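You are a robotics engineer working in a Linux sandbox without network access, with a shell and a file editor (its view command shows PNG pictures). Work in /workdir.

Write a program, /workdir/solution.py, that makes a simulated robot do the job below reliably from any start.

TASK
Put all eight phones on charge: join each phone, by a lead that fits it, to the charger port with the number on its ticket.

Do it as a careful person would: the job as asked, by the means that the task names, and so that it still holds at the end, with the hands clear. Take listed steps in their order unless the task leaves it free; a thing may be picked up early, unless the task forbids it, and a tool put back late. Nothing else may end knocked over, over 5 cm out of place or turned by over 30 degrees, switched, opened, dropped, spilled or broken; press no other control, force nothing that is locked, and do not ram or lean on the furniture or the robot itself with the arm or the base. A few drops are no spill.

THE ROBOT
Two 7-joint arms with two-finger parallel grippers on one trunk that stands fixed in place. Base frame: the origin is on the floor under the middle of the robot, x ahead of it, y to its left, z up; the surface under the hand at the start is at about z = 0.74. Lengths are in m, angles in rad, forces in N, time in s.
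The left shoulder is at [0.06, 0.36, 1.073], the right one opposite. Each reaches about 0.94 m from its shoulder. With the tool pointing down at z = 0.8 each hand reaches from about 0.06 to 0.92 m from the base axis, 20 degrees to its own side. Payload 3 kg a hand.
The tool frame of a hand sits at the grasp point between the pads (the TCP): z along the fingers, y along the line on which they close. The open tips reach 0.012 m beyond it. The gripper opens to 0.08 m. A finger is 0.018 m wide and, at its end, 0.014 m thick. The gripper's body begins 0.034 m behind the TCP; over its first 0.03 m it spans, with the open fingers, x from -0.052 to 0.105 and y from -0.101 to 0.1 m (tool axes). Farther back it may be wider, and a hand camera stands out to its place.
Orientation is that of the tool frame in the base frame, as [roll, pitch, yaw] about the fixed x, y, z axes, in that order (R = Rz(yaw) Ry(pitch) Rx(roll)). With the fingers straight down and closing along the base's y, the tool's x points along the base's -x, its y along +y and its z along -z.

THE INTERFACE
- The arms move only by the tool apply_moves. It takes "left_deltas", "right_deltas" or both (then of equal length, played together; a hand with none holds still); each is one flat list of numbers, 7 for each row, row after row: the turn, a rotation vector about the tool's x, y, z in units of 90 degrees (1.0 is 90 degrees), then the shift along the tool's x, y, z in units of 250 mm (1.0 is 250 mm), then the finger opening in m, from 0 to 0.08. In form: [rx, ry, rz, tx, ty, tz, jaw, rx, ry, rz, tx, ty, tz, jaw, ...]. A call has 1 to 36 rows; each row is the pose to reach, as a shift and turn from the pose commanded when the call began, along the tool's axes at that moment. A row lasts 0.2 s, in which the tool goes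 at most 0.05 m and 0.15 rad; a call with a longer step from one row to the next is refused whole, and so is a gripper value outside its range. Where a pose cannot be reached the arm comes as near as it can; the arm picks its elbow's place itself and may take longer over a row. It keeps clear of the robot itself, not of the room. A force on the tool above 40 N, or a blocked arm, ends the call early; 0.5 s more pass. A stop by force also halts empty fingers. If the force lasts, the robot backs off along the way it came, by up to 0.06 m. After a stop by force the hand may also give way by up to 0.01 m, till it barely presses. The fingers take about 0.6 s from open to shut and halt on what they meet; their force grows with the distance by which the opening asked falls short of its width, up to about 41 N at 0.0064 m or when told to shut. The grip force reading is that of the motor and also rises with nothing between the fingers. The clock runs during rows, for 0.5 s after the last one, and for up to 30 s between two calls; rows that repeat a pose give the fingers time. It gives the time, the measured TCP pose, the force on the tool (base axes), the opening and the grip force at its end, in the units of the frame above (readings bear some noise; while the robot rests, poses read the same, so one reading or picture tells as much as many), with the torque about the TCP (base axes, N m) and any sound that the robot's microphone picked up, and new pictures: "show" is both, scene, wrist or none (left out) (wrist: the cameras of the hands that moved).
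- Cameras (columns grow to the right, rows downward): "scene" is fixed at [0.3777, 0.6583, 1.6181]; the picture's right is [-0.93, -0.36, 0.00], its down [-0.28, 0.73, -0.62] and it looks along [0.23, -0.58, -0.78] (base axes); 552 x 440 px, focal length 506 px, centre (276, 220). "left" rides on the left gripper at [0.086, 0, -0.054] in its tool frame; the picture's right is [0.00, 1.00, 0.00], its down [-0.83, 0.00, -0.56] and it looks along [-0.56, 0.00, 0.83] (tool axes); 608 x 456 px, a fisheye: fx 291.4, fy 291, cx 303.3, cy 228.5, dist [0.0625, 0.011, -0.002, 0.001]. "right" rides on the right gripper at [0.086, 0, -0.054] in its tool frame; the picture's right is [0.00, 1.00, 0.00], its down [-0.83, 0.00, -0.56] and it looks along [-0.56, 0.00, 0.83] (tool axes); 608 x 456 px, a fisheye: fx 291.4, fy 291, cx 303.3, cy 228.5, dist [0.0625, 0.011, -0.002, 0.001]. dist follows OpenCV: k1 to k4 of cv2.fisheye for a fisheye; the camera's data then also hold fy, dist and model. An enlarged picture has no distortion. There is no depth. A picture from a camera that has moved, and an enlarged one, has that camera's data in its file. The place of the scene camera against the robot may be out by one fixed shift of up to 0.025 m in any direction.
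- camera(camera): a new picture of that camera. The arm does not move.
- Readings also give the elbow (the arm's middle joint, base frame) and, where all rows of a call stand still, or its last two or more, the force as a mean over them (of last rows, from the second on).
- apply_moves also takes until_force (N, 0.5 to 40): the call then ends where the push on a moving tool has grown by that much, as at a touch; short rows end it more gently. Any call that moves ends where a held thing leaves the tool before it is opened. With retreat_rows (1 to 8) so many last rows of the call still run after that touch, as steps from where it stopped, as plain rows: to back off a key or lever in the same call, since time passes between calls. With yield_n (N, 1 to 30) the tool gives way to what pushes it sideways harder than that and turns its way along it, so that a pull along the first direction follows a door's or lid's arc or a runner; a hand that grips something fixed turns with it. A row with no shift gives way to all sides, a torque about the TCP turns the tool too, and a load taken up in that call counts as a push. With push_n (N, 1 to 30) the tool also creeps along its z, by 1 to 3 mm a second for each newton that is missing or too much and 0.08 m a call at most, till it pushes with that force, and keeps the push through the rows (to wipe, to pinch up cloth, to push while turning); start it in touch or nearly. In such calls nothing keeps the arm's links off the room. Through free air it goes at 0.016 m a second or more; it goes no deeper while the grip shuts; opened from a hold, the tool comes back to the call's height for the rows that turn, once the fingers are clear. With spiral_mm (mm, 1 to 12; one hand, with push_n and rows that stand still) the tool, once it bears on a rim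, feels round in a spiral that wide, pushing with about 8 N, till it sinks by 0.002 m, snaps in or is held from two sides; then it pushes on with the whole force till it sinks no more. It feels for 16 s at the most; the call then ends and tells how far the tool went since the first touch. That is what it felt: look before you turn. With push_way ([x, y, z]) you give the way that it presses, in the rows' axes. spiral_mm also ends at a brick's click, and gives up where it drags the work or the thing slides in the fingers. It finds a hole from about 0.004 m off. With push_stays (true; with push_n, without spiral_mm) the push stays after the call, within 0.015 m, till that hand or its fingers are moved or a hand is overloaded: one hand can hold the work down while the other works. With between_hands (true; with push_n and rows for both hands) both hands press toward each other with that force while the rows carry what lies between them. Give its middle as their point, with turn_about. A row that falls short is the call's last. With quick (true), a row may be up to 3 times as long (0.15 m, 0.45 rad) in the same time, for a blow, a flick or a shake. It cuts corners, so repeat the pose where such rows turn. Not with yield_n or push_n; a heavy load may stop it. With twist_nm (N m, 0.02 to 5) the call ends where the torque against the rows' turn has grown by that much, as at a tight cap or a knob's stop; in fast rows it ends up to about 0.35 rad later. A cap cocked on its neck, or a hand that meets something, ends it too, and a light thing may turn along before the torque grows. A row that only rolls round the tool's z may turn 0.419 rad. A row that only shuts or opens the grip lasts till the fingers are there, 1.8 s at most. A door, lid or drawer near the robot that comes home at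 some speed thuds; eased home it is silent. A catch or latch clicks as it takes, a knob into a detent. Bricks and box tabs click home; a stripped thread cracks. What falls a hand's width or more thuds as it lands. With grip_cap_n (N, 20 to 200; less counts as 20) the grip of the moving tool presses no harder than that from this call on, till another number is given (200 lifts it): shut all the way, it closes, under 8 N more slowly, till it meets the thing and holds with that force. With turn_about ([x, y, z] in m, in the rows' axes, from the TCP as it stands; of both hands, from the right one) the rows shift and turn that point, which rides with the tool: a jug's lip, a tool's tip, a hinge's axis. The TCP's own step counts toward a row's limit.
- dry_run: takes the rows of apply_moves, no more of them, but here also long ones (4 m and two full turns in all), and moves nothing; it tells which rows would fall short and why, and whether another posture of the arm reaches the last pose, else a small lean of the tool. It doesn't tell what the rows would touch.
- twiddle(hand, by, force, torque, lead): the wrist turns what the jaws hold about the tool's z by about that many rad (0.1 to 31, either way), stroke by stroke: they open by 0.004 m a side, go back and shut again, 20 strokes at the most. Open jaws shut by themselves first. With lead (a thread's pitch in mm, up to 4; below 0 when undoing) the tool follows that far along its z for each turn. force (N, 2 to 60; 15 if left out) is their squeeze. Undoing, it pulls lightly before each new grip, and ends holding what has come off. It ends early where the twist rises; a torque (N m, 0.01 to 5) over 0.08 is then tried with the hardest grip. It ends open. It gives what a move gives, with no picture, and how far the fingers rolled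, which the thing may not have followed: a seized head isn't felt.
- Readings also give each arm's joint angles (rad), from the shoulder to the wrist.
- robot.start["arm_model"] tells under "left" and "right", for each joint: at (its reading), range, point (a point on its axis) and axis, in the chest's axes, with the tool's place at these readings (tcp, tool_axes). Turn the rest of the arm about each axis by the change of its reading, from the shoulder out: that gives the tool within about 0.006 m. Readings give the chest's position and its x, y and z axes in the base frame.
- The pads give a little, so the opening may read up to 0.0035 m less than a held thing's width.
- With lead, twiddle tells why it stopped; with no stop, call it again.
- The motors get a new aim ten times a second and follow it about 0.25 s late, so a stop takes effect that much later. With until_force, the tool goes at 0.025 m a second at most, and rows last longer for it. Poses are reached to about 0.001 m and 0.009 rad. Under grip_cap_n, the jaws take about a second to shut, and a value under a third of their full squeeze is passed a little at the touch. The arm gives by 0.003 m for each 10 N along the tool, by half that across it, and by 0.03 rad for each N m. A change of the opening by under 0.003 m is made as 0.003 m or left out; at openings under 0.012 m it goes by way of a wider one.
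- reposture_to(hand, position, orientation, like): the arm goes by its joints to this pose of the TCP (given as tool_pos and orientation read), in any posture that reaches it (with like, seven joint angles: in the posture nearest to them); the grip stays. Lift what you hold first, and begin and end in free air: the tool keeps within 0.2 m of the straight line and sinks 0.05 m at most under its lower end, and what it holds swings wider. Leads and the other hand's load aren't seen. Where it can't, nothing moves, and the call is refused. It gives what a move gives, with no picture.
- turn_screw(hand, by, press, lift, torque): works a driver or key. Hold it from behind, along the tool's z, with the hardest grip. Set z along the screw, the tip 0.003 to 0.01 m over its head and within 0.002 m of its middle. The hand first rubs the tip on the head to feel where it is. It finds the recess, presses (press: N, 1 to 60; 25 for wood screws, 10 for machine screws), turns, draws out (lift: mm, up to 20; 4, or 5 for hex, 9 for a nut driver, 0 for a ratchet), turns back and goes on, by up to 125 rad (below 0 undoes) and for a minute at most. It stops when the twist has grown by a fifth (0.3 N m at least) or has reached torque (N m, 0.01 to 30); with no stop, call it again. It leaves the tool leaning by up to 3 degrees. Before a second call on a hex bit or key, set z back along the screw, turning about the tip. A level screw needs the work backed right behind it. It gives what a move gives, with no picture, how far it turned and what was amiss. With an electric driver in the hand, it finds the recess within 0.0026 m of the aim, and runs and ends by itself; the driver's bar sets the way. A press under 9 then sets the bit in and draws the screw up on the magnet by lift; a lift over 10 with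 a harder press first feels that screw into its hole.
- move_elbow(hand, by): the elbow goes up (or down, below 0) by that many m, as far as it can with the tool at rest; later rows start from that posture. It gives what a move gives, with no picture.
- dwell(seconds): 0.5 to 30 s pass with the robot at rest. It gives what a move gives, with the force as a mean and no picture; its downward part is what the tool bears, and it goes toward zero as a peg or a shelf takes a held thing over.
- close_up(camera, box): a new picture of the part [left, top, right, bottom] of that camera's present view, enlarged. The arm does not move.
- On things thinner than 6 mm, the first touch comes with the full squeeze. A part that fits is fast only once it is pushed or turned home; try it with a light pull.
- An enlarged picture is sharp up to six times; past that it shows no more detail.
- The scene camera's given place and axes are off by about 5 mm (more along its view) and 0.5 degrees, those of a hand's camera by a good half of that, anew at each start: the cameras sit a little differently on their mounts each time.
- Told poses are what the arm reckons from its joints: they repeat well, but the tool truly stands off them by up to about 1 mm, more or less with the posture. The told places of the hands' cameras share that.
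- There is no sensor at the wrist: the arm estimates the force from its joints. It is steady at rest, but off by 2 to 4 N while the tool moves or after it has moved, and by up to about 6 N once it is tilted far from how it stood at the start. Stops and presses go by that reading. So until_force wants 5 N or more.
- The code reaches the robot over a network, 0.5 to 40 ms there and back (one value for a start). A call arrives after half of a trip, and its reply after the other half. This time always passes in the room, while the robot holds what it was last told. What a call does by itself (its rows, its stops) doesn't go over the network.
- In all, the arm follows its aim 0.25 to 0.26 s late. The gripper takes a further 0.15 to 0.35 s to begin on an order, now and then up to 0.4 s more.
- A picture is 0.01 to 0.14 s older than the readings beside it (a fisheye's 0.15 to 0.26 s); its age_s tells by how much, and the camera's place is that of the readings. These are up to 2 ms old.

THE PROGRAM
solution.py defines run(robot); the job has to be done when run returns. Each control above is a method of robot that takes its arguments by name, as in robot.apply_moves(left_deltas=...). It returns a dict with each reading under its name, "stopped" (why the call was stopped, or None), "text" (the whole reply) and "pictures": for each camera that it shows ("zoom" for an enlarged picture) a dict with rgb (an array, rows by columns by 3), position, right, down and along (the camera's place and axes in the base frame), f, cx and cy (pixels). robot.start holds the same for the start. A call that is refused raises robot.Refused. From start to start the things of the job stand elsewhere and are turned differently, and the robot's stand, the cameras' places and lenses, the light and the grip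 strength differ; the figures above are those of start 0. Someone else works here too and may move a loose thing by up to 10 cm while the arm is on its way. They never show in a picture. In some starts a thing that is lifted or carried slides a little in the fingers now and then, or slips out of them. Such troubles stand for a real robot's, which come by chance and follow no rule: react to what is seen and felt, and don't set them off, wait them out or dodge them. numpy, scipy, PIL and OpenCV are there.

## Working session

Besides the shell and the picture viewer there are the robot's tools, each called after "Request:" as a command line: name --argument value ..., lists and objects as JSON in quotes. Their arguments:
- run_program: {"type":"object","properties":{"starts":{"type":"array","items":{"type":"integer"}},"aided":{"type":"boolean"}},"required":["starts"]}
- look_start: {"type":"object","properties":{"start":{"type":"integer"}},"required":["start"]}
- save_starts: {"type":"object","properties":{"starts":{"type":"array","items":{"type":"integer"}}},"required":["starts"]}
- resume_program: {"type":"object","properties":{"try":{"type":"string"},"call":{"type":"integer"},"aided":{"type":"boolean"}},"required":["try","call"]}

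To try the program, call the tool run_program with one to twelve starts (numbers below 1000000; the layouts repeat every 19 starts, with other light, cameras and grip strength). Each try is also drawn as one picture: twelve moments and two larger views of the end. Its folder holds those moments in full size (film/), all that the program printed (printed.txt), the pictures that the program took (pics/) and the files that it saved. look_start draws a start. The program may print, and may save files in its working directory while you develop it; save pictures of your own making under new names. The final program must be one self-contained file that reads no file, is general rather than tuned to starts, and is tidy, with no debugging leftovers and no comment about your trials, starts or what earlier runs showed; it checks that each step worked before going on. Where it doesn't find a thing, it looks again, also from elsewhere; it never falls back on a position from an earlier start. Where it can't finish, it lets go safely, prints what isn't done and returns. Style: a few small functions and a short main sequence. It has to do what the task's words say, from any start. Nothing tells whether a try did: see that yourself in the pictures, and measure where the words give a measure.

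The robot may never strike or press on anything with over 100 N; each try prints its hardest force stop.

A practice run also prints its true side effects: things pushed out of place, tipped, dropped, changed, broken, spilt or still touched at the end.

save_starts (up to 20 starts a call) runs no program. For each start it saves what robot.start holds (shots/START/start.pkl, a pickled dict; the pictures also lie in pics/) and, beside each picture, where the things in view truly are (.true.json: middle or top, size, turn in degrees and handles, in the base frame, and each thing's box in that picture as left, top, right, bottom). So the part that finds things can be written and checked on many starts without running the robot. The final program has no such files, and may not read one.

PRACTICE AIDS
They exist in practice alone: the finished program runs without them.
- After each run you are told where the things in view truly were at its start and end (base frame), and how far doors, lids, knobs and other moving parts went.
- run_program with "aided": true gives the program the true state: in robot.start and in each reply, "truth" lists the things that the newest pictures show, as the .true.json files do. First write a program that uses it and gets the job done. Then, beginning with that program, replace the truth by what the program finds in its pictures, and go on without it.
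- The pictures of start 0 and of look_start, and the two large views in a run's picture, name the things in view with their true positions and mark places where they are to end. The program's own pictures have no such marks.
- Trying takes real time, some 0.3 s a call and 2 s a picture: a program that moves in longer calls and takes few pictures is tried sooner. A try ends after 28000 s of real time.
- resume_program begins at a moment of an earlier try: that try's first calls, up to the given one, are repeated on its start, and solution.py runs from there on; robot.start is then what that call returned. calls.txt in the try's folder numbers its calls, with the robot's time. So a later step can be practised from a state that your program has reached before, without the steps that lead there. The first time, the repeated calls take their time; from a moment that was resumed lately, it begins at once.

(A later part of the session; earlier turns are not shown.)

```bash
cd /workdir; cat src/a_core.py src/b_rack.py
```

```text
"""Put eight phones on charge: join each one to the charger port that its ticket names."""
from collections import namedtuple
from itertools import combinations, product

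import numpy as np
import cv2
from scipy import ndimage
from scipy.optimize import least_squares, linear_sum_assignment, minimize
from scipy.spatial import cKDTree
from scipy.spatial.transform import Rotation

UP = np.array([0.0, 0.0, 1.0])
TABLE_Z = 0.74
FINGER_TIP = 0.012      # how far the fingers reach beyond the TCP


class Failed(Exception):
    """A step did not work."""


# ---------------------------------------------------------------- geometry

def turn(yaw=0.0, pitch=0.0, roll=0.0):
    """Axes of a thing that heads along yaw, with its nose raised by pitch."""
    return Rotation.from_euler('xyz', [roll, -pitch, yaw]).as_matrix()


def tool_axes(yaw=0.0, pitch=0.0, roll=0.0):
    """Fingers down, camera looking along yaw; pitch leans the finger tips that way."""
    return turn(yaw, pitch, roll) @ np.diag([-1.0, 1.0, -1.0])


def wrap(angle):
    return (angle + np.pi) % (2 * np.pi) - np.pi


def plane(origin, down, across, rows, cols):
    """A grid of points in space: origin + rows * down + cols * across."""
    return (np.asarray(origin) + np.multiply.outer(rows, down)[:, None]
            + np.multiply.outer(cols, across)[None])


def span(half, step):
    n = round(half / step)
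    return np.arange(-n, n + 1) * step


def peak(score):
    """Row and column of the highest score, to a fraction of a cell."""
    index = np.unravel_index(np.argmax(score), score.shape)
    place = np.array(index, float)
    for axis, i in enumerate(index):
        if 0 < i < score.shape[axis] - 1:
            a, b, c = np.moveaxis(score, axis, -1)[index[:axis] + index[axis + 1:]][i - 1:i + 2]
            place[axis] += 0.5 * (a - c) / min(a - 2 * b + c, -1e-9)
    return place


# ---------------------------------------------------------------- cameras and arms

class View:
    """An enlarged (pinhole) picture of a hand's camera, with the mount's error taken out."""

    def __init__(self, picture, arm):
        self.rgb = np.ascontiguousarray(picture['rgb'])
        self.f = float(picture['f'])
        self.centre = np.array([picture['cx'], picture['cy']]) - 0.5
        self.told_pos, self.told_axes = arm.camera_pose(picture)
        self.correct(arm.mount_error)

    def correct(self, mount_error):
        self.pos = self.told_pos + self.told_axes @ mount_error[:3]
        self.axes = self.told_axes @ Rotation.from_rotvec(mount_error[3:]).as_matrix()

    def project(self, points):
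        local = (points - self.pos) @ self.axes
        return local[..., :2] / np.maximum(local[..., 2:], 1e-6) * self.f + self.centre

    def inset(self, points):
        """How many pixels inside the picture's border points show."""
        pixels = self.project(points)
        return np.minimum(pixels, np.array(self.rgb.shape[1::-1]) - 1 - pixels).min(axis=-1)

    def sees(self, points, margin=0):
        return self.inset(points) >= margin

    def sample(self, grid):
        """The colours seen at a grid of points in space."""
        pixels = self.project(grid).astype(np.float32)
        return cv2.remap(self.rgb, pixels[..., 0], pixels[..., 1], cv2.INTER_LINEAR,
                         borderMode=cv2.BORDER_REPLICATE).astype(np.float32)


class Arm:
    """One arm with its gripper and camera. Poses are in the frame set by use_frame, at first the base frame."""

    def __init__(self, robot, name):
        self.robot, self.name, self.side = robot, name, 1 if name == 'left' else -1
        self.reply, self.lens = robot.start, robot.start['pictures'][name]
        self.jaw, self.sounds = 0.08, []
        self.use_frame(np.zeros(3), np.eye(3))
        pos, axes = self.camera_pose(self.lens)
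        self.mount_pos, self.mount_axes = self.axes.T @ (pos - self.pos), self.axes.T @ axes
        self.mount_error = np.zeros(6)

    def use_frame(self, origin, axes):
        self.origin, self.frame = origin, axes
        self.read(self.reply)

    def camera_pose(self, picture):
        axes = Rotation.from_matrix(np.array([picture['right'], picture['down'], picture['along']], float).T)
        return (picture['position'] - self.origin) @ self.frame, self.frame.T @ axes.as_matrix()

    def read(self, reply):
        self.reply = reply
        self.pos = (reply[self.name + '_tool_pos'] - self.origin) @ self.frame
        self.axes = self.frame.T @ Rotation.from_euler('xyz', reply[self.name + '_orientation']).as_matrix()
        self.force = reply[self.name + '_force'] @ self.frame
        self.width = reply[self.name + '_width']
        return reply

    def play(self, rows, **options):
        """Run rows of (turn, shift), given in the frame's axes from the present pose."""
        flat = [[*(self.axes.T @ spin / (np.pi / 2)), *(self.axes.T @ shift / 0.25), self.jaw] for spin, shift in rows]
        reply = self.robot.apply_moves(**{self.name + '_deltas': np.ravel(flat).tolist()}, **options)
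        self.sounds += [line for line in reply['text'].splitlines() if line.startswith('heard')]
        return self.read(reply)

    def shift(self, by, spin=np.zeros(3), step=0.04, rest=0, **options):
        """Go straight by a shift and a turn, at most step m a row; rest rows stand still at the end."""
        by = np.asarray(by, float)
        count = int(max(np.linalg.norm(by) / step, np.linalg.norm(spin) / 0.13)) + 1
        parts = (count + rest - 1) // 36 + 1
        for part in range(parts):
            n = -(-count // parts)
            shares = [(i + 1) / n / parts for i in range(n)] + [1 / parts] * (rest if part == parts - 1 else 0)
            reply = self.play([(spin * s, by * s) for s in shares[:36]], **options)
            if reply['stopped']:
                break
        return reply

    def move(self, pos, axes=None, **options):
        spin = np.zeros(3) if axes is None else Rotation.from_matrix(axes @ self.axes.T).as_rotvec()
        return self.shift(pos - self.pos, spin, **options)

    def go(self, pos, axes=None, **options):
        """Move through free air, and fail unless the hand gets there."""
        reply = self.move(np.asarray(pos, float), axes, **options)
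        turned = 0 if axes is None else Rotation.from_matrix(axes @ self.axes.T).magnitude()
        if reply['stopped'] or np.linalg.norm(self.pos - pos) > 0.01 or turned > 0.1:
            raise Failed(f'the {self.name} hand did not get to {np.round(pos, 3)}: {reply["stopped"] or "out of reach"}')

    def heard(self, sound):
        """Whether this sound has come since it was last asked for."""
        count, self.sounds = len(self.sounds), [line for line in self.sounds if sound not in line]
        return len(self.sounds) < count

    def grip(self, opening):
        self.jaw = float(opening)
        return self.shift(np.zeros(3), rest=3)

    def pixels(self, points):
        """Where points lie in the hand camera's present fisheye view."""
        local = (points - self.pos - self.axes @ self.mount_pos) @ (self.axes @ self.mount_axes)
        radius = np.maximum(np.hypot(local[:, 0], local[:, 1]), 1e-9)
        angle = np.arctan2(radius, local[:, 2])
        bent = angle * np.polyval([*self.lens['dist'][::-1], 1.0], angle ** 2)
        return local[:, :2] * (bent / radius)[:, None] * self.lens['f'] + [self.lens['cx'], self.lens['cy']]

    def look(self, points, margin=0.0):
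        """An enlarged picture that takes in these points, with a margin in m round them."""
        corners = margin * np.vstack([np.eye(3), -np.eye(3)])
        pixels = self.pixels((np.reshape(points, (-1, 1, 3)) + corners).reshape(-1, 3))
        size = np.array(self.lens['rgb'].shape[1::-1])
        low = np.clip(pixels.min(0), 0, size - 40)
        high = np.clip(pixels.max(0), low + 40, size)
        reply = self.robot.close_up(camera=self.name, box=[*low.tolist(), *high.tolist()])
        return View(reply['pictures']['zoom'], self)


# ---------------------------------------------------------------- the rack

# Rack frame: origin on the table under the middle of the lower row of phone ports, x into the ports.
SLOTS = np.array([[x, y, z] for x, z in ((0.0, 0.024), (0.1, 0.074)) for y in (0.132, 0.044, -0.044, -0.132)])
TICKET_AT = np.array([0.0365, 0.0, 0.0115])     # from a slot's floor under the port
PORT_HEIGHTS = {'C': 0.0053, 'round': 0.0077}   # over a slot's floor
PORT_SIZES = {'C': (0.0099, 0.0037), 'round': (0.0069, 0.0069), 'A': (0.0127, 0.0052)}
CHARGER_PORTS = np.array([[0.222, 0.112 - 0.032 * i, 0.136] for i in range(8)])
DIGITS = """
..###..  .#####.  .#####.  ...###.  .#####.  ..####.  #######  .#####.
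#####..  ###.###  ###.###  ...###.  ###....  .##.###  ....###  ###.###
#..##..  ##...##  .#...##  ..####.  ##.....  ##.....  ....##.  ##...##
...##..  ....###  ....##.  .##.##.  ######.  ##.##..  ....##.  .##.##.
...##..  ...###.  ..####.  .#..##.  ###.###  #######  ...##..  .#####.
...##..  ..###..  .....##  ##..##.  .....##  ##...##  ..##...  ##...##
...##..  .##....  ##...##  #######  .....##  ##...##  ..##...  ##...##
..###..  #######  ###.###  ....##.  ###.###  .##.###  ..##...  ###.###
#######  #######  .#####.  ....##.  .#####.  ..####.  .###...  .#####.
"""


def ticket_colour(rgb):
    """High on the pale yellow of a ticket."""
    pale = np.minimum(rgb[..., 0], rgb[..., 1])
    return pale * np.clip((pale - rgb[..., 2]) / (0.12 * pale + 1) + 0.3, 0.2, 1) * np.clip(rgb[..., 2] / (0.5 * pale + 1), 0, 1)


def find_rack(view):
    """The rack's origin and yaw, roughly, from the two rows of tickets; None if they don't show."""
    step = 0.003
    xs, ys = np.arange(0.2, 0.95, step), np.arange(-0.55, 0.55, step)
    tickets = SLOTS + TICKET_AT
    maps = {}
    for z in set(tickets[:, 2]):
        grid = plane([0, 0, TABLE_Z + z], [1, 0, 0], [0, 1, 0], xs, ys)
        colour = ticket_colour(view.sample(grid)) * view.sees(grid)
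        maps[z] = np.sqrt(np.maximum(cv2.blur(colour, (13, 13)) - cv2.blur(colour, (21, 21)), 0))
    best = (0, None, None)
    for yaw in span(0.3, 0.03):
        total = sum(ndimage.shift(maps[z], -(turn(yaw) @ [x, y, 0])[:2] / step, order=0) for x, y, z in tickets)
        if total.max() > best[0]:
            row, col = peak(total)
            best = (total.max(), np.array([xs[0] + row * step, ys[0] + col * step, TABLE_Z]), yaw)
    return best


def ticket_corners(view, middle):
    """The corners of the ticket near middle, on the level of middle; None if it isn't plainly seen."""
    step = 0.0005
    grid = plane(middle, [1, 0, 0], [0, 1, 0], span(0.04, step), span(0.04, step))
    colour = ticket_colour(view.sample(grid))
    paper = colour > 0.6 * np.percentile(colour[50:110, 50:110], 80)
    labels, _ = ndimage.label(ndimage.binary_opening(ndimage.binary_fill_holes(paper), iterations=5))
    if not labels[80, 80]:
        return None
    box = cv2.boxPoints(cv2.minAreaRect(np.argwhere(labels == labels[80, 80]).astype(np.float32)))
    lines, offsets = [], span(4, 0.25)
    for a, b in zip(box, np.roll(box, -1, 0)):
        out = np.array([b[1] - a[1], a[0] - b[0]]) / np.linalg.norm(b - a)
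        out *= np.sign(out @ (a - box.mean(0)))
        strip = plane(a, b - a, out, np.linspace(0.1, 0.9, 30), offsets)
        drop = -np.gradient(ndimage.map_coordinates(colour, strip.transpose(2, 0, 1), order=1), axis=1)
        drop = np.maximum(drop - 0.4 * drop.max(1, keepdims=True), 0) + 1e-9
        edge = strip[:, len(offsets) // 2] + np.outer(drop @ offsets / drop.sum(1), out)
        dx, dy, x, y = cv2.fitLine(edge.astype(np.float32), cv2.DIST_HUBER, 0.3, 0.01, 0.01).ravel()
        lines.append([-dy, dx, dy * x - dx * y])
    crossings = np.cross(lines, np.roll(lines, -1, 0))
    local = (crossings[:, :2] / crossings[:, 2:] - 80) * step
    local = local[np.argsort(np.arctan2(*(local - local.mean(0)).T[::-1]))]
    corners = middle + np.c_[local, np.zeros(4)]
    sides = np.linalg.norm(local - np.roll(local, 1, 0), axis=1)
    return corners if np.all(abs(sides - 0.0415) < 0.004) and view.sees(corners, 3).all() else None


def fit_mounts(sightings):
    """Both cameras' mount errors and the tickets' corners, from (hand, view, ticket, corners) sightings."""
    hand, ticket = (np.array([s[i] for s in sightings]) for i in (0, 2))
    pos, axes = np.array([s[1].told_pos for s in sightings]), np.array([s[1].told_axes for s in sightings])
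    rays = np.array([(s[3] - s[1].pos) @ s[1].axes for s in sightings])
    rays /= np.linalg.norm(rays, axis=2, keepdims=True)

    def misses(x):
        errors, corners = x[:12].reshape(2, 6), x[12:].reshape(8, 4, 3)
        local = (corners[ticket] - pos[:, None]) @ axes - errors[hand, None, :3]
        local = local @ Rotation.from_rotvec(errors[:, 3:]).as_matrix()[hand]
        return np.r_[np.cross(rays, local).ravel(), 0.03 * x[:12]]

    guess = [np.median([s[3] for s in sightings if s[2] == i], axis=0) for i in range(8)]
    fit = least_squares(misses, np.r_[np.zeros(12), np.ravel(guess)], loss='soft_l1', f_scale=0.0002, x_scale=0.001)
    return fit.x[:12].reshape(2, 6), fit.x[12:].reshape(8, 4, 3)


def glyph(ink):
    """The largest mark in a picture, cut out and scaled for comparing."""
    labels, _ = ndimage.label(ink)
    rows, cols = np.nonzero(labels == np.argmax(np.bincount(labels[labels > 0])))
    mark = np.float32(ink[rows.min():rows.max() + 1, cols.min():cols.max() + 1])
    mark = cv2.GaussianBlur(cv2.resize(mark, (16, 24), interpolation=cv2.INTER_AREA), (0, 0), 1.0)
    return ((mark - mark.mean()) / np.linalg.norm(mark - mark.mean())).ravel()


def ticket_glyph(view, corners):
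    up, left = (corners[1] + corners[2]) / 2 - corners.mean(0), (corners[2] + corners[3]) / 2 - corners.mean(0)
    grey = view.sample(plane(corners.mean(0), -up, -left, np.linspace(-0.55, 0.92, 74), span(0.7, 0.02))).mean(-1)
    return glyph(grey < np.mean(np.percentile(grey, [5, 90])))


def read_tickets(glyphs):
    """The numbers 1 to 8, shared out among the tickets' glyphs by their likeness."""
    drawn = np.array([[c == '#' for c in row] for row in DIGITS.split()]).reshape(9, 8, 7)
    digits = [glyph(np.kron(drawn[:, n], np.ones((4, 4))) > 0) for n in range(8)]
    return linear_sum_assignment(np.array(glyphs) @ np.array(digits).T, maximize=True)[1] + 1


def find_port(view, guess, name):
    """The middle of a port of this kind on the upright face through guess, and how plainly it shows."""
    step, (width, height) = 0.0001, PORT_SIZES[name]
    face = np.log(view.sample(plane(guess, UP, [0, 1, 0], span(0.014, step), span(0.014, step))).min(-1) + 15)
    y, z = np.meshgrid(span(0.009, step), span(0.009, step))
    beside, above = abs(y) - width / 2, abs(z) - height / 2
    outside = np.hypot(y, z) - width / 2 if name == 'round' else np.maximum(beside, above)
    edge = outside * np.exp(-0.5 * (outside / 0.0003) ** 2)
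    score = 1
    for side in ((beside > above) & (y > 0), (beside > above) & (y < 0), (beside <= above) & (z > 0), (beside <= above) & (z < 0)):
        bright, dark = np.maximum(edge * side, 0), np.maximum(-edge * side, 0)
        kernel = np.float32(bright / bright.sum() - dark / dark.sum())
        score = score * np.maximum(cv2.matchTemplate(face, kernel, cv2.TM_CCORR), 0) ** 0.25
    row, col = (peak(score) - 50) * step
    return guess + [0, col, row], score.max()


def park(arm):
    """Take the hand up and out to its own side."""
    place = ([0.42, arm.side * 0.45, 1.1] - arm.origin) @ arm.frame
    if arm.pos[2] < place[2] - 0.12:
        arm.shift((place[2] - 0.1 - arm.pos[2]) * UP)
    arm.move(place, arm.frame.T @ tool_axes())


def locate_rack(arms):
    """Find the rack from above and make it the arms' frame."""
    left, right = arms
    park(right)
    for x, y, z in ((0.48, 0.0, 1.12), (0.42, 0.08, 1.2), (0.54, -0.05, 1.2)):
        left.move(np.array([x, y, z]), tool_axes(0, -0.15), rest=1)
        score, origin, yaw = find_rack(left.look([[0.33, 0.32, 0.78], [0.33, -0.38, 0.78], [0.8, 0.32, 0.8], [0.8, -0.38, 0.8]]))
        if score > 30:
            for arm in arms:
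                arm.use_frame(origin, turn(yaw))
            return
    raise Failed('the rack of phones was not found')


def sight_tickets(arm):
    """Look at the tickets from several sides; gives (hand, view, ticket, corners) for each one plainly seen."""
    sightings = []
    for x, y, z, yaw, pitch, roll in ((0.08, 0.04, 0.24, 0, 0, 0), (0.06, 0.04, 0.22, -1.1, 0, 0), (0.06, 0.04, 0.22, 0, 0, 0.35),
                                      (0.06, 0, 0.22, 1, 0, 0), (0.03, 0.1, 0.17, 0, 0.2, 0), (0.06, 0.1, 0.2, 0, -0.25, -0.3)):
        arm.move(np.array([x, arm.side * y, z]), tool_axes(arm.side * yaw, pitch, arm.side * roll), rest=2)
        view = arm.look(SLOTS + TICKET_AT, 0.03)
        for ticket, middle in enumerate(SLOTS + TICKET_AT):
            corners = ticket_corners(view, middle)
            if corners is not None:
                sightings.append((int(arm.side < 0), view, ticket, corners))
    park(arm)
    return sightings


def calibrate(arms):
    """Set both cameras and the rack's frame right by the tickets, and read the tickets' numbers."""
    sightings = sight_tickets(arms[0]) + sight_tickets(arms[1])
    if len({ticket for _, _, ticket, _ in sightings}) < 8:
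        raise Failed('not all eight tickets were seen')
    errors, corners = fit_mounts(sightings)
    middles = corners.mean(1)
    skew = np.polyfit(middles[:, 1], (middles - SLOTS)[:, 0], 1)[0]
    offset = (middles - (SLOTS + TICKET_AT) @ turn(-skew).T).mean(0) * [1, 1, 0]
    for arm, error in zip(arms, errors):
        arm.mount_error = error
        arm.use_frame(arm.origin + arm.frame @ offset, arm.frame @ turn(-skew))
    return read_tickets([np.mean([ticket_glyph(view, seen) for _, view, i, seen in sightings if i == ticket], axis=0)
                         for ticket in range(8)])
```

```bash
cd /workdir; cat src/c_plugs.py src/d_leads.py
```

```text
# ---------------------------------------------------------------- plugs on the table

Kind = namedtuple('Kind', 'name shade width height tip tip_width tip_height')
WHITE, BLACK, METAL = range(3)
KINDS = [Kind('A', WHITE, 0.016, 0.008, 0.009, 0.012, 0.0045), Kind('C', WHITE, 0.012, 0.007, 0.0066, 0.0083, 0.0025),
         Kind('A', BLACK, 0.016, 0.008, 0.009, 0.012, 0.0045), Kind('round', BLACK, 0.01, 0.01, 0.009, 0.0055, 0.0055)]
KINDS += [Kind(k.name, k.shade, k.height, k.width, k.tip, k.tip_height, k.tip_width) for k in KINDS[:3]]    # standing on edge
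BODY, RELIEF = 0.012, 0.009     # half the length of a plug's body; the length of the sleeve behind it


class Plug:
    """A plug with the middle of its body at pos, pointing along heading."""
    phone = port = None     # set once it is plugged in

    def __init__(self, kind, x, y, heading):
        self.kind, self.heading, self.axes = kind, wrap(heading), turn(heading)
        self.pos = np.array([x, y, kind.height / 2])
        self.tail = self.pos - (BODY + RELIEF) * self.axes[:, 0]
        self.end, self.on_edge = int(kind.name != 'A'), kind.height > kind.width

    def parts(self):
        """The shade and the corners of its cable's start, its sleeve, tip and body."""
        k = self.kind
        boxes = [(k.shade, -BODY - RELIEF - 0.008, -BODY, 0.003, 0.002), (k.shade, -BODY - RELIEF, -BODY, 0.005, 0.003),
                 (METAL, BODY, BODY + k.tip, k.tip_width, k.tip_height),
                 (k.shade, -BODY, BODY, k.width, k.height * (0.45 if k.name == 'round' else 0.8))]
        return [(shade, self.pos + np.array(list(product((a, b), (-w / 2, w / 2), (-h / 2, h / 2)))) @ self.axes.T)
                for shade, a, b, w, h in boxes]


def ramp(value, low, high):
    return np.clip((value - low) / (high - low), 0, 1)


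class Map:
    """Pictures from one place laid out on the table's level, and what is white, black or metal there."""
    LEVEL = 0.003

    def __init__(self, views, low, high, step):
        self.eye, self.low, self.step = views[0].pos, np.array(low), step
        self.grid = plane([0, 0, self.LEVEL], [1, 0, 0], [0, 1, 0], *(np.arange(a, b, step) for a, b in zip(low, high)))
        weights = [np.float32(ramp(view.inset(self.grid), 0, 40))[..., None] for view in views]
        self.rgb = sum(view.sample(self.grid) * w for view, w in zip(views, weights)) / (sum(weights) + 1e-6)
        smooth = cv2.GaussianBlur(self.rgb, (0, 0), 0.5) + 8
        top = (sum(weights)[..., 0] > 0) & on_table(self.grid)
        ratio = smooth / np.median(smooth[top], axis=0)
        tint = np.log(ratio[..., 2] / ratio[..., 0])
        wood = np.float32(top & (abs(tint) < 0.05))
        local = [cv2.blur(a, (round(0.08 / step),) * 2) + 0.01 for a in (wood * ratio[..., 1], wood)]
        self.light = light = ratio[..., 1] * local[1] / local[0]
        self.covered = np.maximum(ramp(tint - np.clip(0.22 * light, 0.14, 0.31), -0.08, 0.08), 1 - ramp(light, 0.4, 0.55))
        shades = [ramp(light, 1.0, 1.5), 1 - ramp(light, 0.75, 1.0), ramp(light, 0.65, 0.9) * (1 - 0.3 * ramp(light, 1.45, 1.8))]
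        self.odds = np.float32(np.where(top, 2 * np.array(shades) * self.covered - 1, -0.3))

    def cells(self, points):
        """Where points in space show in the map, as row and column."""
        rays = points - self.eye
        return (self.eye[:2] + rays[..., :2] * (self.LEVEL - self.eye[2]) / rays[..., 2:] - self.low) / self.step

    def at(self, layer, places):
        """A layer's values at places on the table."""
        cells = np.clip(np.int32((places[..., :2] - self.low) / self.step + 0.5), 0, np.array(layer.shape) - 1)
        return layer[cells[..., 0], cells[..., 1]]

    def fit(self, plug):
        """How well the map bears out this plug, in square cm."""
        parts = [(shade, self.cells(corners)) for shade, corners in plug.parts()]
        points = np.vstack([cells for _, cells in parts])
        low, high = np.int32(points.min(0)) - 1, np.int32(points.max(0)) + 3
        if np.any(low < 0) or np.any(high > self.light.shape):
            return -9.0
        fine = np.full((high - low) * 4, 3, np.uint8)
        for shade, cells in parts:
            cv2.fillConvexPoly(fine, cv2.convexHull(np.int32(((cells - low) * 4 + 1.5)[:, ::-1] * 16)), shade, shift=4)
        return sum(weight * np.sum(cv2.resize(np.float32(fine == shade), None, fx=0.25, fy=0.25, interpolation=cv2.INTER_AREA)
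                                   * self.odds[shade, low[0]:high[0], low[1]:high[1]])
                   for shade, weight in ((plug.kind.shade, 1), (METAL, 2))) * (self.step * 100) ** 2

    def refine(self, plug):
        """The plug of this kind that fits the map best near the given one."""
        start, unit = np.array([*plug.pos[:2], plug.heading]), np.array([0.0015, 0.0015, 0.1])
        best = minimize(lambda x: -self.fit(Plug(plug.kind, *(start + x * unit))), np.zeros(3), method='Nelder-Mead',
                        options={'initial_simplex': np.vstack([np.zeros(3), np.eye(3)]), 'xatol': 0.04, 'fatol': 1})
        plug = Plug(plug.kind, *(start + best.x * unit))
        plug.score = -best.fun
        return plug

    def guesses(self, shade, x, y, heading):
        """The plugs of each kind, pointing either way, that fit best near a place; the likeliest first."""
        return sorted((self.refine(Plug(kind, x, y, heading + flip)) for kind in KINDS if kind.shade == shade for flip in (0, np.pi)),
                      key=lambda plug: -plug.score)

    def sights(self):
        """The plugs that show in the map: for each a list of what it may be, the likeliest first."""
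        shrink = round(0.0015 / self.step)
        step = shrink * self.step
        odds = [cv2.blur(layer, (shrink, shrink))[::shrink, ::shrink] for layer in self.odds]
        window = plane([0, 0], [1, 0], [0, 1], span(0.024, step), span(0.024, step))
        headings, found, kept = np.arange(36) * np.pi / 18, [], []
        for shade in (WHITE, BLACK):
            scores = []
            for heading in headings:
                along, across = np.moveaxis(window @ turn(heading)[:2, :2], -1, 0)
                masks = [(abs(along) < BODY) & (abs(across) < 0.005), (abs(along - BODY - 0.004) < 0.003) & (abs(across) < 0.003)]
                scores.append(sum(weight * cv2.filter2D(odds[layer], -1, np.float32(mask / mask.sum()))
                                  for layer, mask, weight in zip((shade, METAL), masks, (1, 0.5))))
            best, which = np.max(scores, axis=0), np.argmax(scores, axis=0)
            for row, col in np.argwhere((best > 0.3) & (best == ndimage.maximum_filter(best, 9))):
                x, y = self.low + np.array([row, col]) * step
                if x < -0.04 or abs(y) > 0.175:
                    found.append(self.guesses(shade, x, y, headings[which[row, col]]))
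        for guesses in sorted(found, key=lambda guesses: -guesses[0].score):
            best = guesses[0]
            if best.score > 2 and all(np.any(abs((best.pos - other.pos) @ other.axes) > [0.022, 0.007, 1]) for other, *_ in kept):
                unlike = {}
                for plug in guesses:
                    unlike.setdefault((plug.end, abs(wrap(plug.heading - best.heading)) > 1), plug)
                kept.append([plug for plug in unlike.values() if plug.score > best.score - 1])
        return kept


def on_table(points, margin=0.0):
    """Whether points lie over the table's free top."""
    x, y = points[..., 0], abs(points[..., 1])
    return (x > -0.116 + margin) & (x < 0.293 - margin) & (y < 0.485 - margin) & ((y > 0.19 + margin) | (x < -0.006 - margin))

# ---------------------------------------------------------------- leads on the table

LEAD_LENGTH, STRIDE = 0.434, 0.005
Lead = namedtuple('Lead', 'plugs path shade')   # from end 0 (the charger's) to end 1; a plug out of sight is None
Front = namedtuple('Front', 'places headings costs parents')


class Tracer:
    """Follows the cables of one shade through a map."""
    BENDS = np.array([0, 0.06, -0.06, 0.14, -0.14, 0.25, -0.25, 0.4, -0.4, 0.6, -0.6, 0.85, -0.85])

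    def __init__(self, scene, shade):
        self.scene = scene
        sigma = 0.0012 / scene.step
        bright = np.log(scene.light) * (1 if shade == WHITE else -1)
        self.layers = [ndimage.gaussian_filter(bright, sigma, order) * sigma ** sum(order)
                       for order in ((1, 0), (0, 1), (2, 0), (1, 1), (0, 2))]
        self.layers.append(np.where(on_table(scene.grid), ramp(scene.odds[shade], -0.8, 0.4), 0.85))

    def likeness(self, places, headings):
        """From 0 to 1: how much a cable seems to run through these places along these headings."""
        x, y, xx, xy, yy, shade = (self.scene.at(layer, places) for layer in self.layers)
        u, v = -np.sin(headings), np.cos(headings)
        across, along = xx * u * u + 2 * xy * u * v + yy * v * v, xx * v * v - 2 * xy * u * v + yy * u * u
        ridge = ramp(-across - 0.7 * abs(x * u + y * v) - 0.5 * abs(along), 0, 0.15) ** 0.5
        return np.maximum(ridge, 0.4 * (shade > 0.9)) * shade

    def follow(self, plug):
        """The likeliest courses of the cable that leaves a plug, stride by stride, the cheapest first."""
        fronts = [Front(plug.tail[None, :2], np.array([plug.heading + np.pi]), np.zeros(1), [0])]
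        while len(fronts) * STRIDE < 0.8 * LEAD_LENGTH:
            last = fronts[-1]
            parents = np.repeat(np.arange(len(last.costs)), len(self.BENDS))
            headings = (last.headings[:, None] + self.BENDS).ravel()
            strides = STRIDE * np.c_[np.cos(headings), np.sin(headings)]
            places = last.places[parents] + strides
            seen = (self.likeness(places, headings) + self.likeness(places - strides / 2, headings)) / 2
            costs = (last.costs[:, None] + 2.5 * self.BENDS ** 2).ravel() + 1 - seen
            order = np.argsort(costs)[:4000]
            cells = np.round(np.c_[places[order] / 0.0015, headings[order] / 0.2]) @ [1e6, 1e3, 1]
            keep = order[np.sort(np.unique(cells, return_index=True)[1])[:500]]
            fronts.append(Front(places[keep], headings[keep], costs[keep], parents[keep]))
        return fronts


def course(fronts, count, index):
    path = []
    for front in fronts[count::-1]:
        path.append(front.places[index])
        index = front.parents[index]
    return np.array(path[::-1])


def join(first, second):
    """The cost and path of the best whole cable made of a course from each end; a stretch may be out of sight."""
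    whole, best = round(LEAD_LENGTH / STRIDE), (99, 0, 0, 0, 0)
    for i, missing in product(range(10, len(first), 2), (-2, -1, 0, 1, 2, 3, 6, 12, 20, 30)):
        j = whole - i - missing
        if not 0 < j < len(second):
            continue
        a, b = (Front(*(part[:40] for part in front)) for front in (first[i], second[j]))
        gap = (b.places[None] - a.places[:, None]) @ [1, 1j] * np.exp(-1j * a.headings)[:, None]
        if missing > 3:
            fault = missing + 3 + ramp(abs(gap) - missing * STRIDE, -0.005, 0.1) * 200
        else:
            fault = ((gap.imag / 0.002) ** 2 + (gap.real / 0.004) ** 2 + 2.5 * wrap(b.headings - a.headings[:, None] - np.pi) ** 2
                     + np.log1p(((gap.real - missing * STRIDE) / 0.005) ** 2) * 2)
        total = a.costs[:, None] + b.costs + fault
        best = min(best, (total.min(), i, j, *np.unravel_index(total.argmin(), total.shape)))
    cost, i, j, m, n = best
    return cost, np.vstack([course(first, i, m), course(second, j, n)[::-1]])


def leave_table(fronts):
    """The cost and path of the best course that runs on to the rack or over an edge."""
    totals = [front.costs + 99 * on_table(front.places, -0.01) - 0.05 * count for count, front in enumerate(fronts)]
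    count = int(np.argmin([total.min() for total in totals]))
    return min(totals[count].min(), 20), course(fronts, count, totals[count].argmin())


def pair_cost(a, b, former):
    """Two plugs more likely belong together if they lie side by side, or if they did at the last look."""
    def same(old, new):
        return old and (old.port is new.port is not None or np.linalg.norm(old.pos - new.pos) < 0.01)
    return (min(np.linalg.norm(a.pos - b.pos) / 0.05 + abs(wrap(a.heading - b.heading)), 4)
            - 8 * any(same(lead.plugs[0], a) and same(lead.plugs[1], b) for lead in former))


def lead_offers(scene, shade, sights, former):
    """Each way to make a lead of one or two of the plugs seen, as (cost, the sights that it uses, lead)."""
    tracer = Tracer(scene, shade)
    index = {plug: i for i, sight in enumerate(sights) for plug in sight if plug.kind.shade == shade}
    fronts = {plug: tracer.follow(plug) for plug in index}
    loose = {plug: leave_table(fronts[plug]) for plug in index}
    offers = [(20 + cost * (not plug.phone) - 8 * plug.score, {index[plug]}, Lead((None, plug), path[::-1], shade) if plug.end
               else Lead((plug, None), path, shade)) for plug, (cost, path) in loose.items()]
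    for a, b in product(index, index):
        if a.end < b.end and index[a] != index[b] and not (a.phone and b.phone):
            cost, path = join(fronts[a], fronts[b])
            for plug, other, way in ((a, b, 1), (b, a, -1)):
                if other.phone and 22 + loose[plug][0] < cost:
                    cost, path = 22 + loose[plug][0], loose[plug][1][::way]
            offers.append((cost + pair_cost(a, b, former) - 8 * (a.score + b.score), {index[a], index[b]}, Lead((a, b), path, shade)))
    return offers


def cheapest(offers, free):
    """The cost and leads of the cheapest set of offers that uses no sight twice."""
    if not free:
        return 0, []
    choices = [cheapest(offers, free - {min(free)})]
    for cost, used, lead in offers:
        if min(free) in used and used <= free:
            rest, leads = cheapest(offers, free - used)
            choices.append((cost + rest, [lead] + leads))
    return min(choices, key=lambda choice: choice[0])


def find_leads(scene, sights, former):
    """Pair the plugs up by their cables."""
    offers = [lead_offers(scene, shade, sights, former) for shade in (WHITE, BLACK)]
    scene.offers = offers  # dev
    return [lead for some in offers for lead in cheapest(some, {i for _, used, _ in some for i in used})[1]]


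def spine(lead, step=0.0005):
    """Closely spaced points along a lead, through the bodies of its plugs."""
    first, last = ([(plug.pos + 0.009 * plug.axes[:, 0])[:2]] if plug and not plug.phone else [] for plug in lead.plugs)
    path = np.vstack([*first, lead.path, *last])
    reach = np.r_[0, np.cumsum(np.linalg.norm(np.diff(path, axis=0), axis=1))]
    return np.column_stack([np.interp(np.arange(0, max(reach[-1], 3 * step), step), reach, part) for part in path.T])


def burdens(scene, leads):
    """How often each lead passes under another: the lower cable's sheen is broken at a crossing."""
    spines, breaks = [spine(lead) for lead in leads], []
    for lead, points in zip(leads, spines):
        ahead = np.gradient(ndimage.gaussian_filter1d(points, 4, axis=0, mode='nearest'), axis=0)
        aside = ahead[:, ::-1] * [1, -1] / np.linalg.norm(ahead, axis=1, keepdims=True)
        sheen = np.log([scene.at(scene.light, points + aside * by) for by in span(0.0005, 0.0005)])
        sheen = sheen.max(0) if lead.shade == WHITE else -sheen.min(0)
        breaks.append(ndimage.grey_closing(sheen, 60) - sheen)
    under = np.zeros(len(leads))
    for i, j in combinations(range(len(leads)), 2):
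        gaps, nearest = cKDTree(spines[j]).query(spines[i])
        for (zone,) in ndimage.find_objects(ndimage.label(gaps < 0.004)[0]):
            if gaps[zone].min() < 0.001:
                middle, half = zone.start + gaps[zone].argmin(), (zone.stop - zone.start) // 2 + 4
                mine, other = (breaks[k][max(at - half, 0):at + half + 1].max() for k, at in ((i, middle), (j, nearest[middle])))
                share = ramp(np.log((mine + 0.01) / (other + 0.01)), -0.5, 0.5)
                under[[i, j]] += share, 1 - share
    return under
```

```bash
cd /workdir; cat src/e_plan.py src/f_hands.py
```

```text
# ---------------------------------------------------------------- where the hand can grip

WALL = 0.325
GRIP_AT = -0.002        # where the fingers take a plug, from the middle of its body
OUTLINE = np.array([a + 1j * b for a in (-0.026, 0.026) for b in span(0.102, 0.006)]
                   + [a + 1j * b for a in np.arange(-0.105, 0.053, 0.0062) for b in (-0.017, 0.017)])
FINGERS = np.array([a + 1j * b for a in (-0.009, 0.009) for b in (-0.028, 0.028)])
CHANCE = np.random.default_rng(0)


def flat(points):
    """Places on the table as complex numbers."""
    return np.asarray(points)[..., :2] @ [1, 1j]


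def spot(place, z=0.0):
    return np.stack([place.real, place.imag, z + 0 * place.real], axis=-1)


def hand_fits(places, yaws, margin=0.005):
    """Whether the upright hand can reach the table there: clear of the wall, of the rack and of plugs in it."""
    places, turns = np.asarray(places)[..., None], np.exp(1j * np.asarray(yaws))[..., None]
    body, fingers = places + turns * OUTLINE, places + turns * FINGERS
    x, y = body.real + margin, abs(body.imag) - margin
    hits = (x > WALL) | ((x > 0.097) & (y < 0.186)) | ((x > 0.06) & (y < 0.14))
    x, y = fingers.real + margin, abs(fingers.imag) - margin
    low_hits = ((x > -0.003) & (y < 0.186)) | ((x > -0.04) & (y < 0.14))
    return ~hits.any(-1) & ~low_hits.any(-1) & (wrap(yaws) > -1.7) & (wrap(yaws) < 2.6)


class Table:
    """What lies on one side of the rack. Anchors are the plugged-in ends of leads whose other end is still loose."""

    def __init__(self, scene, side, anchors, former):
        sights = scene.sights()
        self.scene, self.side, self.plugs = scene, side, [sight[0] for sight in sights]
        self.leads = find_leads(scene, sights + [[anchor] for anchor in anchors], former)

    def cables_round(self, plug):
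        """Points of the cables, but for the plug's own start, along and across the plug."""
        points = [flat(spine(lead, 0.001)) for lead in self.leads]
        points = [p[70:] if lead.plugs[0] is plug else p[:-70] if lead.plugs[1] is plug else p for p, lead in zip(points, self.leads)]
        return (np.concatenate([[9], *points]) - flat(plug.pos)) * np.exp(-1j * plug.heading)

    def can_grip(self, plug):
        """Whether the plug lies flat and free, with room for the fingers and the hand."""
        cables, half = self.cables_round(plug), plug.kind.width / 2
        reach = np.where(cables.real < -BODY - 0.002, 0.003, half)
        crossed = (cables.real > -BODY - RELIEF - 0.004) & (cables.real < BODY + 0.003) & (abs(cables.imag) < reach)
        others = np.array([flat(p.pos) + np.exp(1j * p.heading) * (a + 0.5j * b * p.kind.width) for p in self.plugs
                           for a in span(0.018, 0.006) for b in (-1, 1) if np.linalg.norm(p.pos - plug.pos) > 0.007] + [9])
        others = (others - flat(plug.pos)) * np.exp(-1j * plug.heading)
        crowded = (abs(others.real - GRIP_AT) < 0.011) & (abs(others.imag) < half + 0.018)
        return (not (plug.on_edge or crossed.any() or crowded.any()) and on_table(plug.pos, 0.008)
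                and hand_fits(flat(plug.pos), plug.heading))

    def finger_gaps(self, plug):
        """The gaps to leave on the plug's right and left: narrow where a cable could get between finger and plug."""
        cables = self.cables_round(plug)
        beside = cables.imag[abs(cables.real - GRIP_AT) < 0.011]
        return [0.0012 if np.any(abs(side * beside - plug.kind.width / 2 - 0.003) < 0.004) else 0.003 for side in (-1, 1)]

    def clutter(self, path, plugs):
        """A map of what lies on the table, apart from this stretch of cable and these plugs."""
        own = np.zeros(self.scene.light.shape, np.uint8)
        bodies = [(plug.pos + np.outer([-0.012, 0.014], plug.axes[:, 0]), 0.024) for plug in plugs if plug]
        for points, width in [(spot(path), 0.008)] + bodies:
            cv2.polylines(own, [np.int32((points[:, :2] - self.scene.low)[:, ::-1] / self.scene.step)], False, 1, round(width / self.scene.step))
        return np.float32(np.where(on_table(self.scene.grid), self.scene.covered * (1 - own), 0))

    def crowding(self, clutter):
        """A map of how bad each place is to leave a plug at."""
        near = cv2.GaussianBlur(cv2.resize(clutter, None, fx=0.25, fy=0.25, interpolation=cv2.INTER_AREA), (0, 0), 0.004 / self.scene.step)
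        return (25 * cv2.resize(near, clutter.shape[::-1]) + 10 * ~on_table(self.scene.grid, 0.012)
                + 2 * ~on_table(self.scene.grid, 0.035) + 0.5 * ~on_table(self.scene.grid, 0.06))

    def cable_grips(self, path, lead):
        """Where the fingers can take a cable that runs along path: (cost, length up to there, place, yaw)."""
        clutter, grips = self.clutter(path, lead.plugs), []
        pads = np.add.outer(span(0.011, 0.001), 1j * span(0.022, 0.001))
        for i in range(11, min(len(path) - 3, 60), 2):
            place, yaw = path[i], wrap(2 * np.angle(path[i + 2] - path[i - 2])) / 2
            if hand_fits(place, yaw) and on_table(spot(place), 0.01):
                own = (np.r_[path[:i - 6], path[i + 7:]] - place) * np.exp(-1j * yaw)
                cost = min(0.3 * self.scene.at(clutter, spot(place + pads * np.exp(1j * yaw))).sum(), 20)
                cost += 10 * np.any((abs(own.real) < 0.011) & (abs(own.imag) < 0.023)) + 6 * i * STRIDE + 0.6 * CHANCE.random()
                grips.append((cost, i * STRIDE - 0.009, place, yaw))
        return grips

    def plan_drag(self, lead, end):
        """How to pull a lead by its cable so that the plug at this end comes to lie free: (length, place, yaw, goal, its yaw)."""
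        plug, other = lead.plugs[end], lead.plugs[1 - end]
        path = flat(spine(lead, STRIDE))[::1 - 2 * end]
        goals = flat(plane([0, 0], [1, 0], [0, self.side], np.arange(-0.15, 0.26, 0.02), np.arange(0.2, 0.5, 0.02))).ravel()
        crowdings = [self.crowding(self.clutter(path[:30], [plug])), self.crowding(self.clutter(path, lead.plugs))]
        plans = []
        for cost, length, place, yaw in self.cable_grips(path, lead):
            twist = wrap(np.angle((flat(plug.pos) - goals) / (flat(plug.pos) - place)))
            yaws, crowding = yaw + np.clip(twist, -0.9, 0.9), crowdings[length > 0.13]
            cost += 4 * abs(goals - place) + 20 * (abs(flat(plug.pos) - goals) < length + 0.03) + 4 * (length < 0.08) * (abs(twist) > 0.9)
            cost += 20 * plug.on_edge * length + self.faults(plug, length, goals, crowding)
            for share in (0.33, 0.67, 1):
                cost += 99 * ~hand_fits(place + share * (goals - place), yaw + share * (yaws - yaw))
            rest = LEAD_LENGTH + 2 * (BODY + RELIEF) - length
            if other.phone:
                cost += 99 * (np.linalg.norm(spot(goals) - other.port, axis=1) > rest - 0.09)
            else:
                cost += 0.5 * self.faults(other, rest, goals, crowdings[1])
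            plans.append((cost.min(), length, place, yaw, goals[cost.argmin()], yaws[cost.argmin()]))
        cost, *plan = min(plans, key=lambda plan: plan[0], default=[99])
        if cost > 90:
            raise Failed('a cable offers no place to grip and pull it')
        print('drag plan', round(cost, 1), np.round(plan, 3))  # dev
        return plan

    def faults(self, plug, length, goals, crowding):
        """How badly a plug will lie once its cable, held at this length from it, is pulled to each of the goals."""
        away = flat(plug.pos) - goals
        places = np.where(abs(away) > length, goals + away * length / abs(away), flat(plug.pos))
        headings = plug.heading + wrap(np.angle(away) - plug.heading) * ramp(abs(away) - length, 0, 0.04)
        return self.scene.at(crowding, spot(places)) + 6 * ~hand_fits(places, headings) + 2 * ~hand_fits(places, headings, 0.025)

    def free_place(self, lead, end):
        """A free place to put this end of a lead down, pointing ahead, within its cable's reach."""
        plug, other = lead.plugs[end], lead.plugs[1 - end]
        places = flat(self.scene.grid[::20, ::20]).ravel()
        path = flat(spine(lead, STRIDE))[::1 - 2 * end]
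        cost = self.scene.at(self.crowding(self.clutter(path[:30], [plug])), spot(places)) + 99 * ~hand_fits(places, 0 * places.real, 0.015)
        if other:
            apart = np.linalg.norm(spot(places) - (other.port if other.phone else other.pos), axis=1)
            cost += 3 * abs(apart - 0.25) + 20 * (apart > 0.33)
        return places[np.argmin(cost + 5 * abs(places - 0.08 - 0.35j * self.side) + 0.3 * CHANCE.random(len(places)))]

# ---------------------------------------------------------------- handling

FAR = 0.79              # farther from the shoulder than this, the hand has to lean forward


class Fumbled(Failed):
    """A plug could not be gripped the way it lies."""


def rise(arm, height):
    if arm.pos[2] < height - 0.005:
        arm.shift((height - arm.pos[2]) * UP)


def look_down(arm):
    """A map of this arm's side of the table."""
    arm.jaw = 0.03
    rise(arm, 0.18)
    arm.move(np.array([0.11, arm.side * 0.335, 0.39]), tool_axes(0, -0.35), rest=2)
    xs, ys = (-0.21, 0.045, 0.3), np.sort(arm.side * np.array([-0.03, 0.27, 0.57]))
    views = [arm.look(plane([0, 0, 0], [1, 0, 0], [0, 1, 0], xs[i:i + 2], ys[j:j + 2]), 0.004) for i in (0, 1) for j in (0, 1)]
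    arm.views = views  # dev
    return Map(views, [xs[0], ys[0]], [xs[2], ys[2]], 0.0005)


def hover(arm, place, axes):
    """Bring the hand over a place on the table."""
    arm.go(spot(place, 0.16), axes)
    arm.go(spot(place, 0.06), axes, rest=2)


def touch_down(arm, place, axes, height):
    """Lower the hand to the table, slowly and by feel at the end."""
    arm.go(spot(place, height + 0.016), axes, step=0.02)
    arm.move(spot(place, height), axes, until_force=7, rest=1)


def let_go(arm):
    """Open the fingers a little and draw the hand straight up."""
    arm.grip(min(arm.width + 0.005, 0.08))
    arm.shift(0.045 * UP, step=0.02)


def take_plug(arm, table, plug, lean):
    """Grip a plug and raise it; gives its tip's place in the tool frame."""
    gaps = table.finger_gaps(plug)
    arm.jaw = plug.kind.width + sum(gaps)
    hover(arm, flat(plug.pos), tool_axes(plug.heading))
    view = arm.look(plug.pos, 0.04)
    guesses = Map([view], plug.pos[:2] - 0.045, plug.pos[:2] + 0.045, 0.00025).guesses(plug.kind.shade, *plug.pos[:2], plug.heading)
    seen = max(guesses, key=lambda guess: guess.score + 0.5 * (guess.kind == plug.kind))
    note('close', view, seen); print('close', seen.kind.name, seen.on_edge, seen.pos - plug.pos, round(seen.heading - plug.heading, 3), round(seen.score, 1), round(plug.score, 1), gaps)  # dev
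    if seen.score < 0.55 * plug.score or np.linalg.norm(seen.pos - plug.pos) > 0.008:
        raise Failed('the plug is no longer where it was seen')
    if seen.kind != plug.kind or abs(wrap(seen.heading - plug.heading)) > 0.5:
        plug.on_edge = True
        raise Fumbled('the plug does not lie flat')
    place = flat(seen.pos + seen.axes @ [GRIP_AT, (gaps[1] - gaps[0]) / 2, 0])
    height = FINGER_TIP + 0.0006 + 0.009 * np.sin(lean)
    touch_down(arm, place, tool_axes(seen.heading, lean), height)
    print('down', arm.pos - spot(place, height), arm.force, arm.reply['stopped'] is not None)  # dev
    if arm.pos[2] > height + 0.0042:
        raise Fumbled('a finger came down on something')
    arm.grip(0)
    print('width', arm.width)  # dev
    if abs(arm.width - plug.kind.width + 0.0012) > 0.0011:
        raise Fumbled('the fingers did not close on the plug alone')
    tip = (seen.pos + (BODY + plug.kind.tip) * seen.axes[:, 0] - arm.pos) @ arm.axes * [1, 0, 1]
    arm.go(arm.pos + [-0.003, 0, 0.02], step=0.01)
    return tip


def take_cable(arm, place, yaw):
    """Pinch a cable that lies on the table."""
    arm.jaw = 0.013
    hover(arm, place, tool_axes(yaw))
    touch_down(arm, place, tool_axes(yaw), FINGER_TIP + 0.0002)
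    arm.grip(0)
    print('cable', round(arm.pos[2], 4), arm.width)  # dev
    if not 0.0006 < arm.width < 0.0035:
        raise Failed('the fingers did not close on the cable alone')


def drag(arm, table, lead, end):
    """Pull a lead by its cable till the plug at this end lies free; twist it over if it stands on edge."""
    length, place, yaw, goal, goal_yaw = table.plan_drag(lead, end)
    note('drag', place, yaw, goal, goal_yaw)  # dev
    take_cable(arm, place, yaw)
    height = 0.055 if length < 0.08 else 0.033
    arm.go(spot(place, height), step=0.012)
    arm.go(spot(goal, height), tool_axes(goal_yaw), step=0.02)
    if lead.plugs[end].on_edge:
        outward = np.sign((1j * np.exp(1j * goal_yaw) / (-1 + 1j * arm.side)).real)
        arm.go(spot(goal, 0.05), tool_axes(goal_yaw, 0, -0.65 * outward), rest=2)
    else:
        touch_down(arm, goal, tool_axes(goal_yaw), 0.018)
    let_go(arm)


def put_down(arm, place, lean=0.0):
    """Lay what the hand holds on the table, pointing ahead."""
    axes = tool_axes(0, lean)
    arm.go([min(arm.pos[0], 0.17), arm.pos[1], max(arm.pos[2], 0.12)], step=0.03)
    arm.go(spot(place + 0.02, 0.12), axes, step=0.03)
    arm.go(spot(place + 0.01, 0.06), axes, step=0.02)
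    touch_down(arm, place, axes, 0.019)
    arm.move(spot(place, 0.013), axes, until_force=5, rest=1)
    let_go(arm)


def lean_for(arm, port):
    base = arm.origin + arm.frame @ port
    return 0.14 * (np.hypot(base[0] - 0.06, base[1] - arm.side * 0.36) > FAR)


def come_before(arm, goal, axes):
    """Bring the hand over the rack and down to a place before a port; gives whether the way was clear."""
    arm.go([goal[0] - 0.012, goal[1], max(goal[2] + 0.025, 0.12)], axes, step=0.03)
    arm.go(goal + [-0.004, 0, 0.02], axes, step=0.03)
    arm.move(goal, axes, until_force=10, rest=2)
    return np.linalg.norm(arm.pos - goal) < 0.003


def insert(arm, kind, tip, port, axes):
    """Carry the held plug to a port and push it home; gives whether it snapped in."""
    at_face, y = port - axes @ tip, abs(arm.pos[1])
    arm.go(arm.pos + [-0.012, -arm.side * 0.005, 0.035], step=0.02, rest=1)
    note('hand', arm.look(arm.pos + arm.axes @ [-0.002, 0, 0.008], 0.022), kind, arm.pos, arm.axes, tip)  # dev
    arm.go([min(arm.pos[0], 0.12), arm.side * min(y, max(y - 0.05, 0.32)), 0.14], step=0.03)
    clear = come_before(arm, at_face - [0.009, 0, 0], axes)
    view = arm.look(arm.pos + arm.axes @ [-0.006, 0, 0.008], 0.026)
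    seen, score = find_port(view, port, kind.name)
    note('port', view, kind, arm.pos, arm.axes, tip, port); print('port', seen - port, round(score, 2), arm.pos - at_face, arm.force, arm.width)  # dev
    if not clear:
        return False
    if kind.name != 'A' and score > 0.15 and np.linalg.norm(seen - port) < 0.0025:
        at_face += seen - port
    arm.go(at_face - [0.003, 0, 0], axes, step=0.003)
    arm.heard('snap')
    for force in (22, 12):
        arm.move(at_face + [kind.tip + 0.007, 0, 0], axes, until_force=force, step=0.001)
        print('push', arm.reply['stopped'] is not None, arm.pos - at_face, arm.force, arm.sounds)  # dev
        if arm.heard('snap'):
            return True
    note('stuck', arm.look(arm.pos + arm.axes @ [-0.006, 0, 0.008], 0.026))  # dev
    arm.move(at_face - [0.012, 0, 0], axes, step=0.003)
    return False


def plug_in(arm, table, lead, end, port):
    """Take the plug at this end of a lead from the table and push it into port."""
    plug, lean = lead.plugs[end], lean_for(arm, port)
    tip = take_plug(arm, table, plug, lean)
    try:
        if not insert(arm, plug.kind, tip, port, tool_axes(0, lean)):
            raise Failed(f'the {plug.kind.name} plug did not snap in')
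    except Failed:
        if arm.width > 0.003:
            put_down(arm, table.free_place(lead, end), lean)
        raise
    let_go(arm)
    note('done', arm.look(port - [0.02, 0, 0], 0.04))  # dev


def unplug(arm, plug):
    """Grip a plug that sits in its port and draw it out."""
    axes, middle = tool_axes(0, lean_for(arm, plug.port)), plug.port + [GRIP_AT - BODY - 0.001, 0, 0.008]
    arm.jaw = plug.kind.width + 0.005
    arm.go([middle[0] - 0.012, middle[1], 0.2], axes)
    arm.go(middle + 0.02 * UP, axes, step=0.03)
    arm.move(middle, axes, until_force=8, rest=1)
    arm.grip(0)
    if abs(arm.width - plug.kind.width + 0.0012) > 0.0015:
        raise Failed('the fingers did not close on the plug in its port')
    arm.shift([-0.02, 0, 0], step=0.002, rest=1)
    if not arm.heard('pop'):
        raise Failed('the plug did not come out')


def fetch_back(arm, table, lead, end):
    """Draw a lead out by the end in sight, so that its other end comes back on to the table."""
    plug = lead.plugs[end]
    if plug.phone:
        unplug(arm, plug)
        plug.phone.plugs[end] = None
    else:
        grips = table.cable_grips(flat(spine(lead, STRIDE))[::1 - 2 * end], lead)
        if not grips:
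            raise Failed('a cable offers no place to grip it')
        take_cable(arm, *min(grips, key=lambda grip: grip[0])[2:])
    arm.go([min(arm.pos[0], 0.15), arm.pos[1], max(arm.pos[2], 0.15)], step=0.02)
    arm.go([0.08, arm.side * 0.62, 0.33], tool_axes(), step=0.025)
    put_down(arm, table.free_place(lead, end))
```

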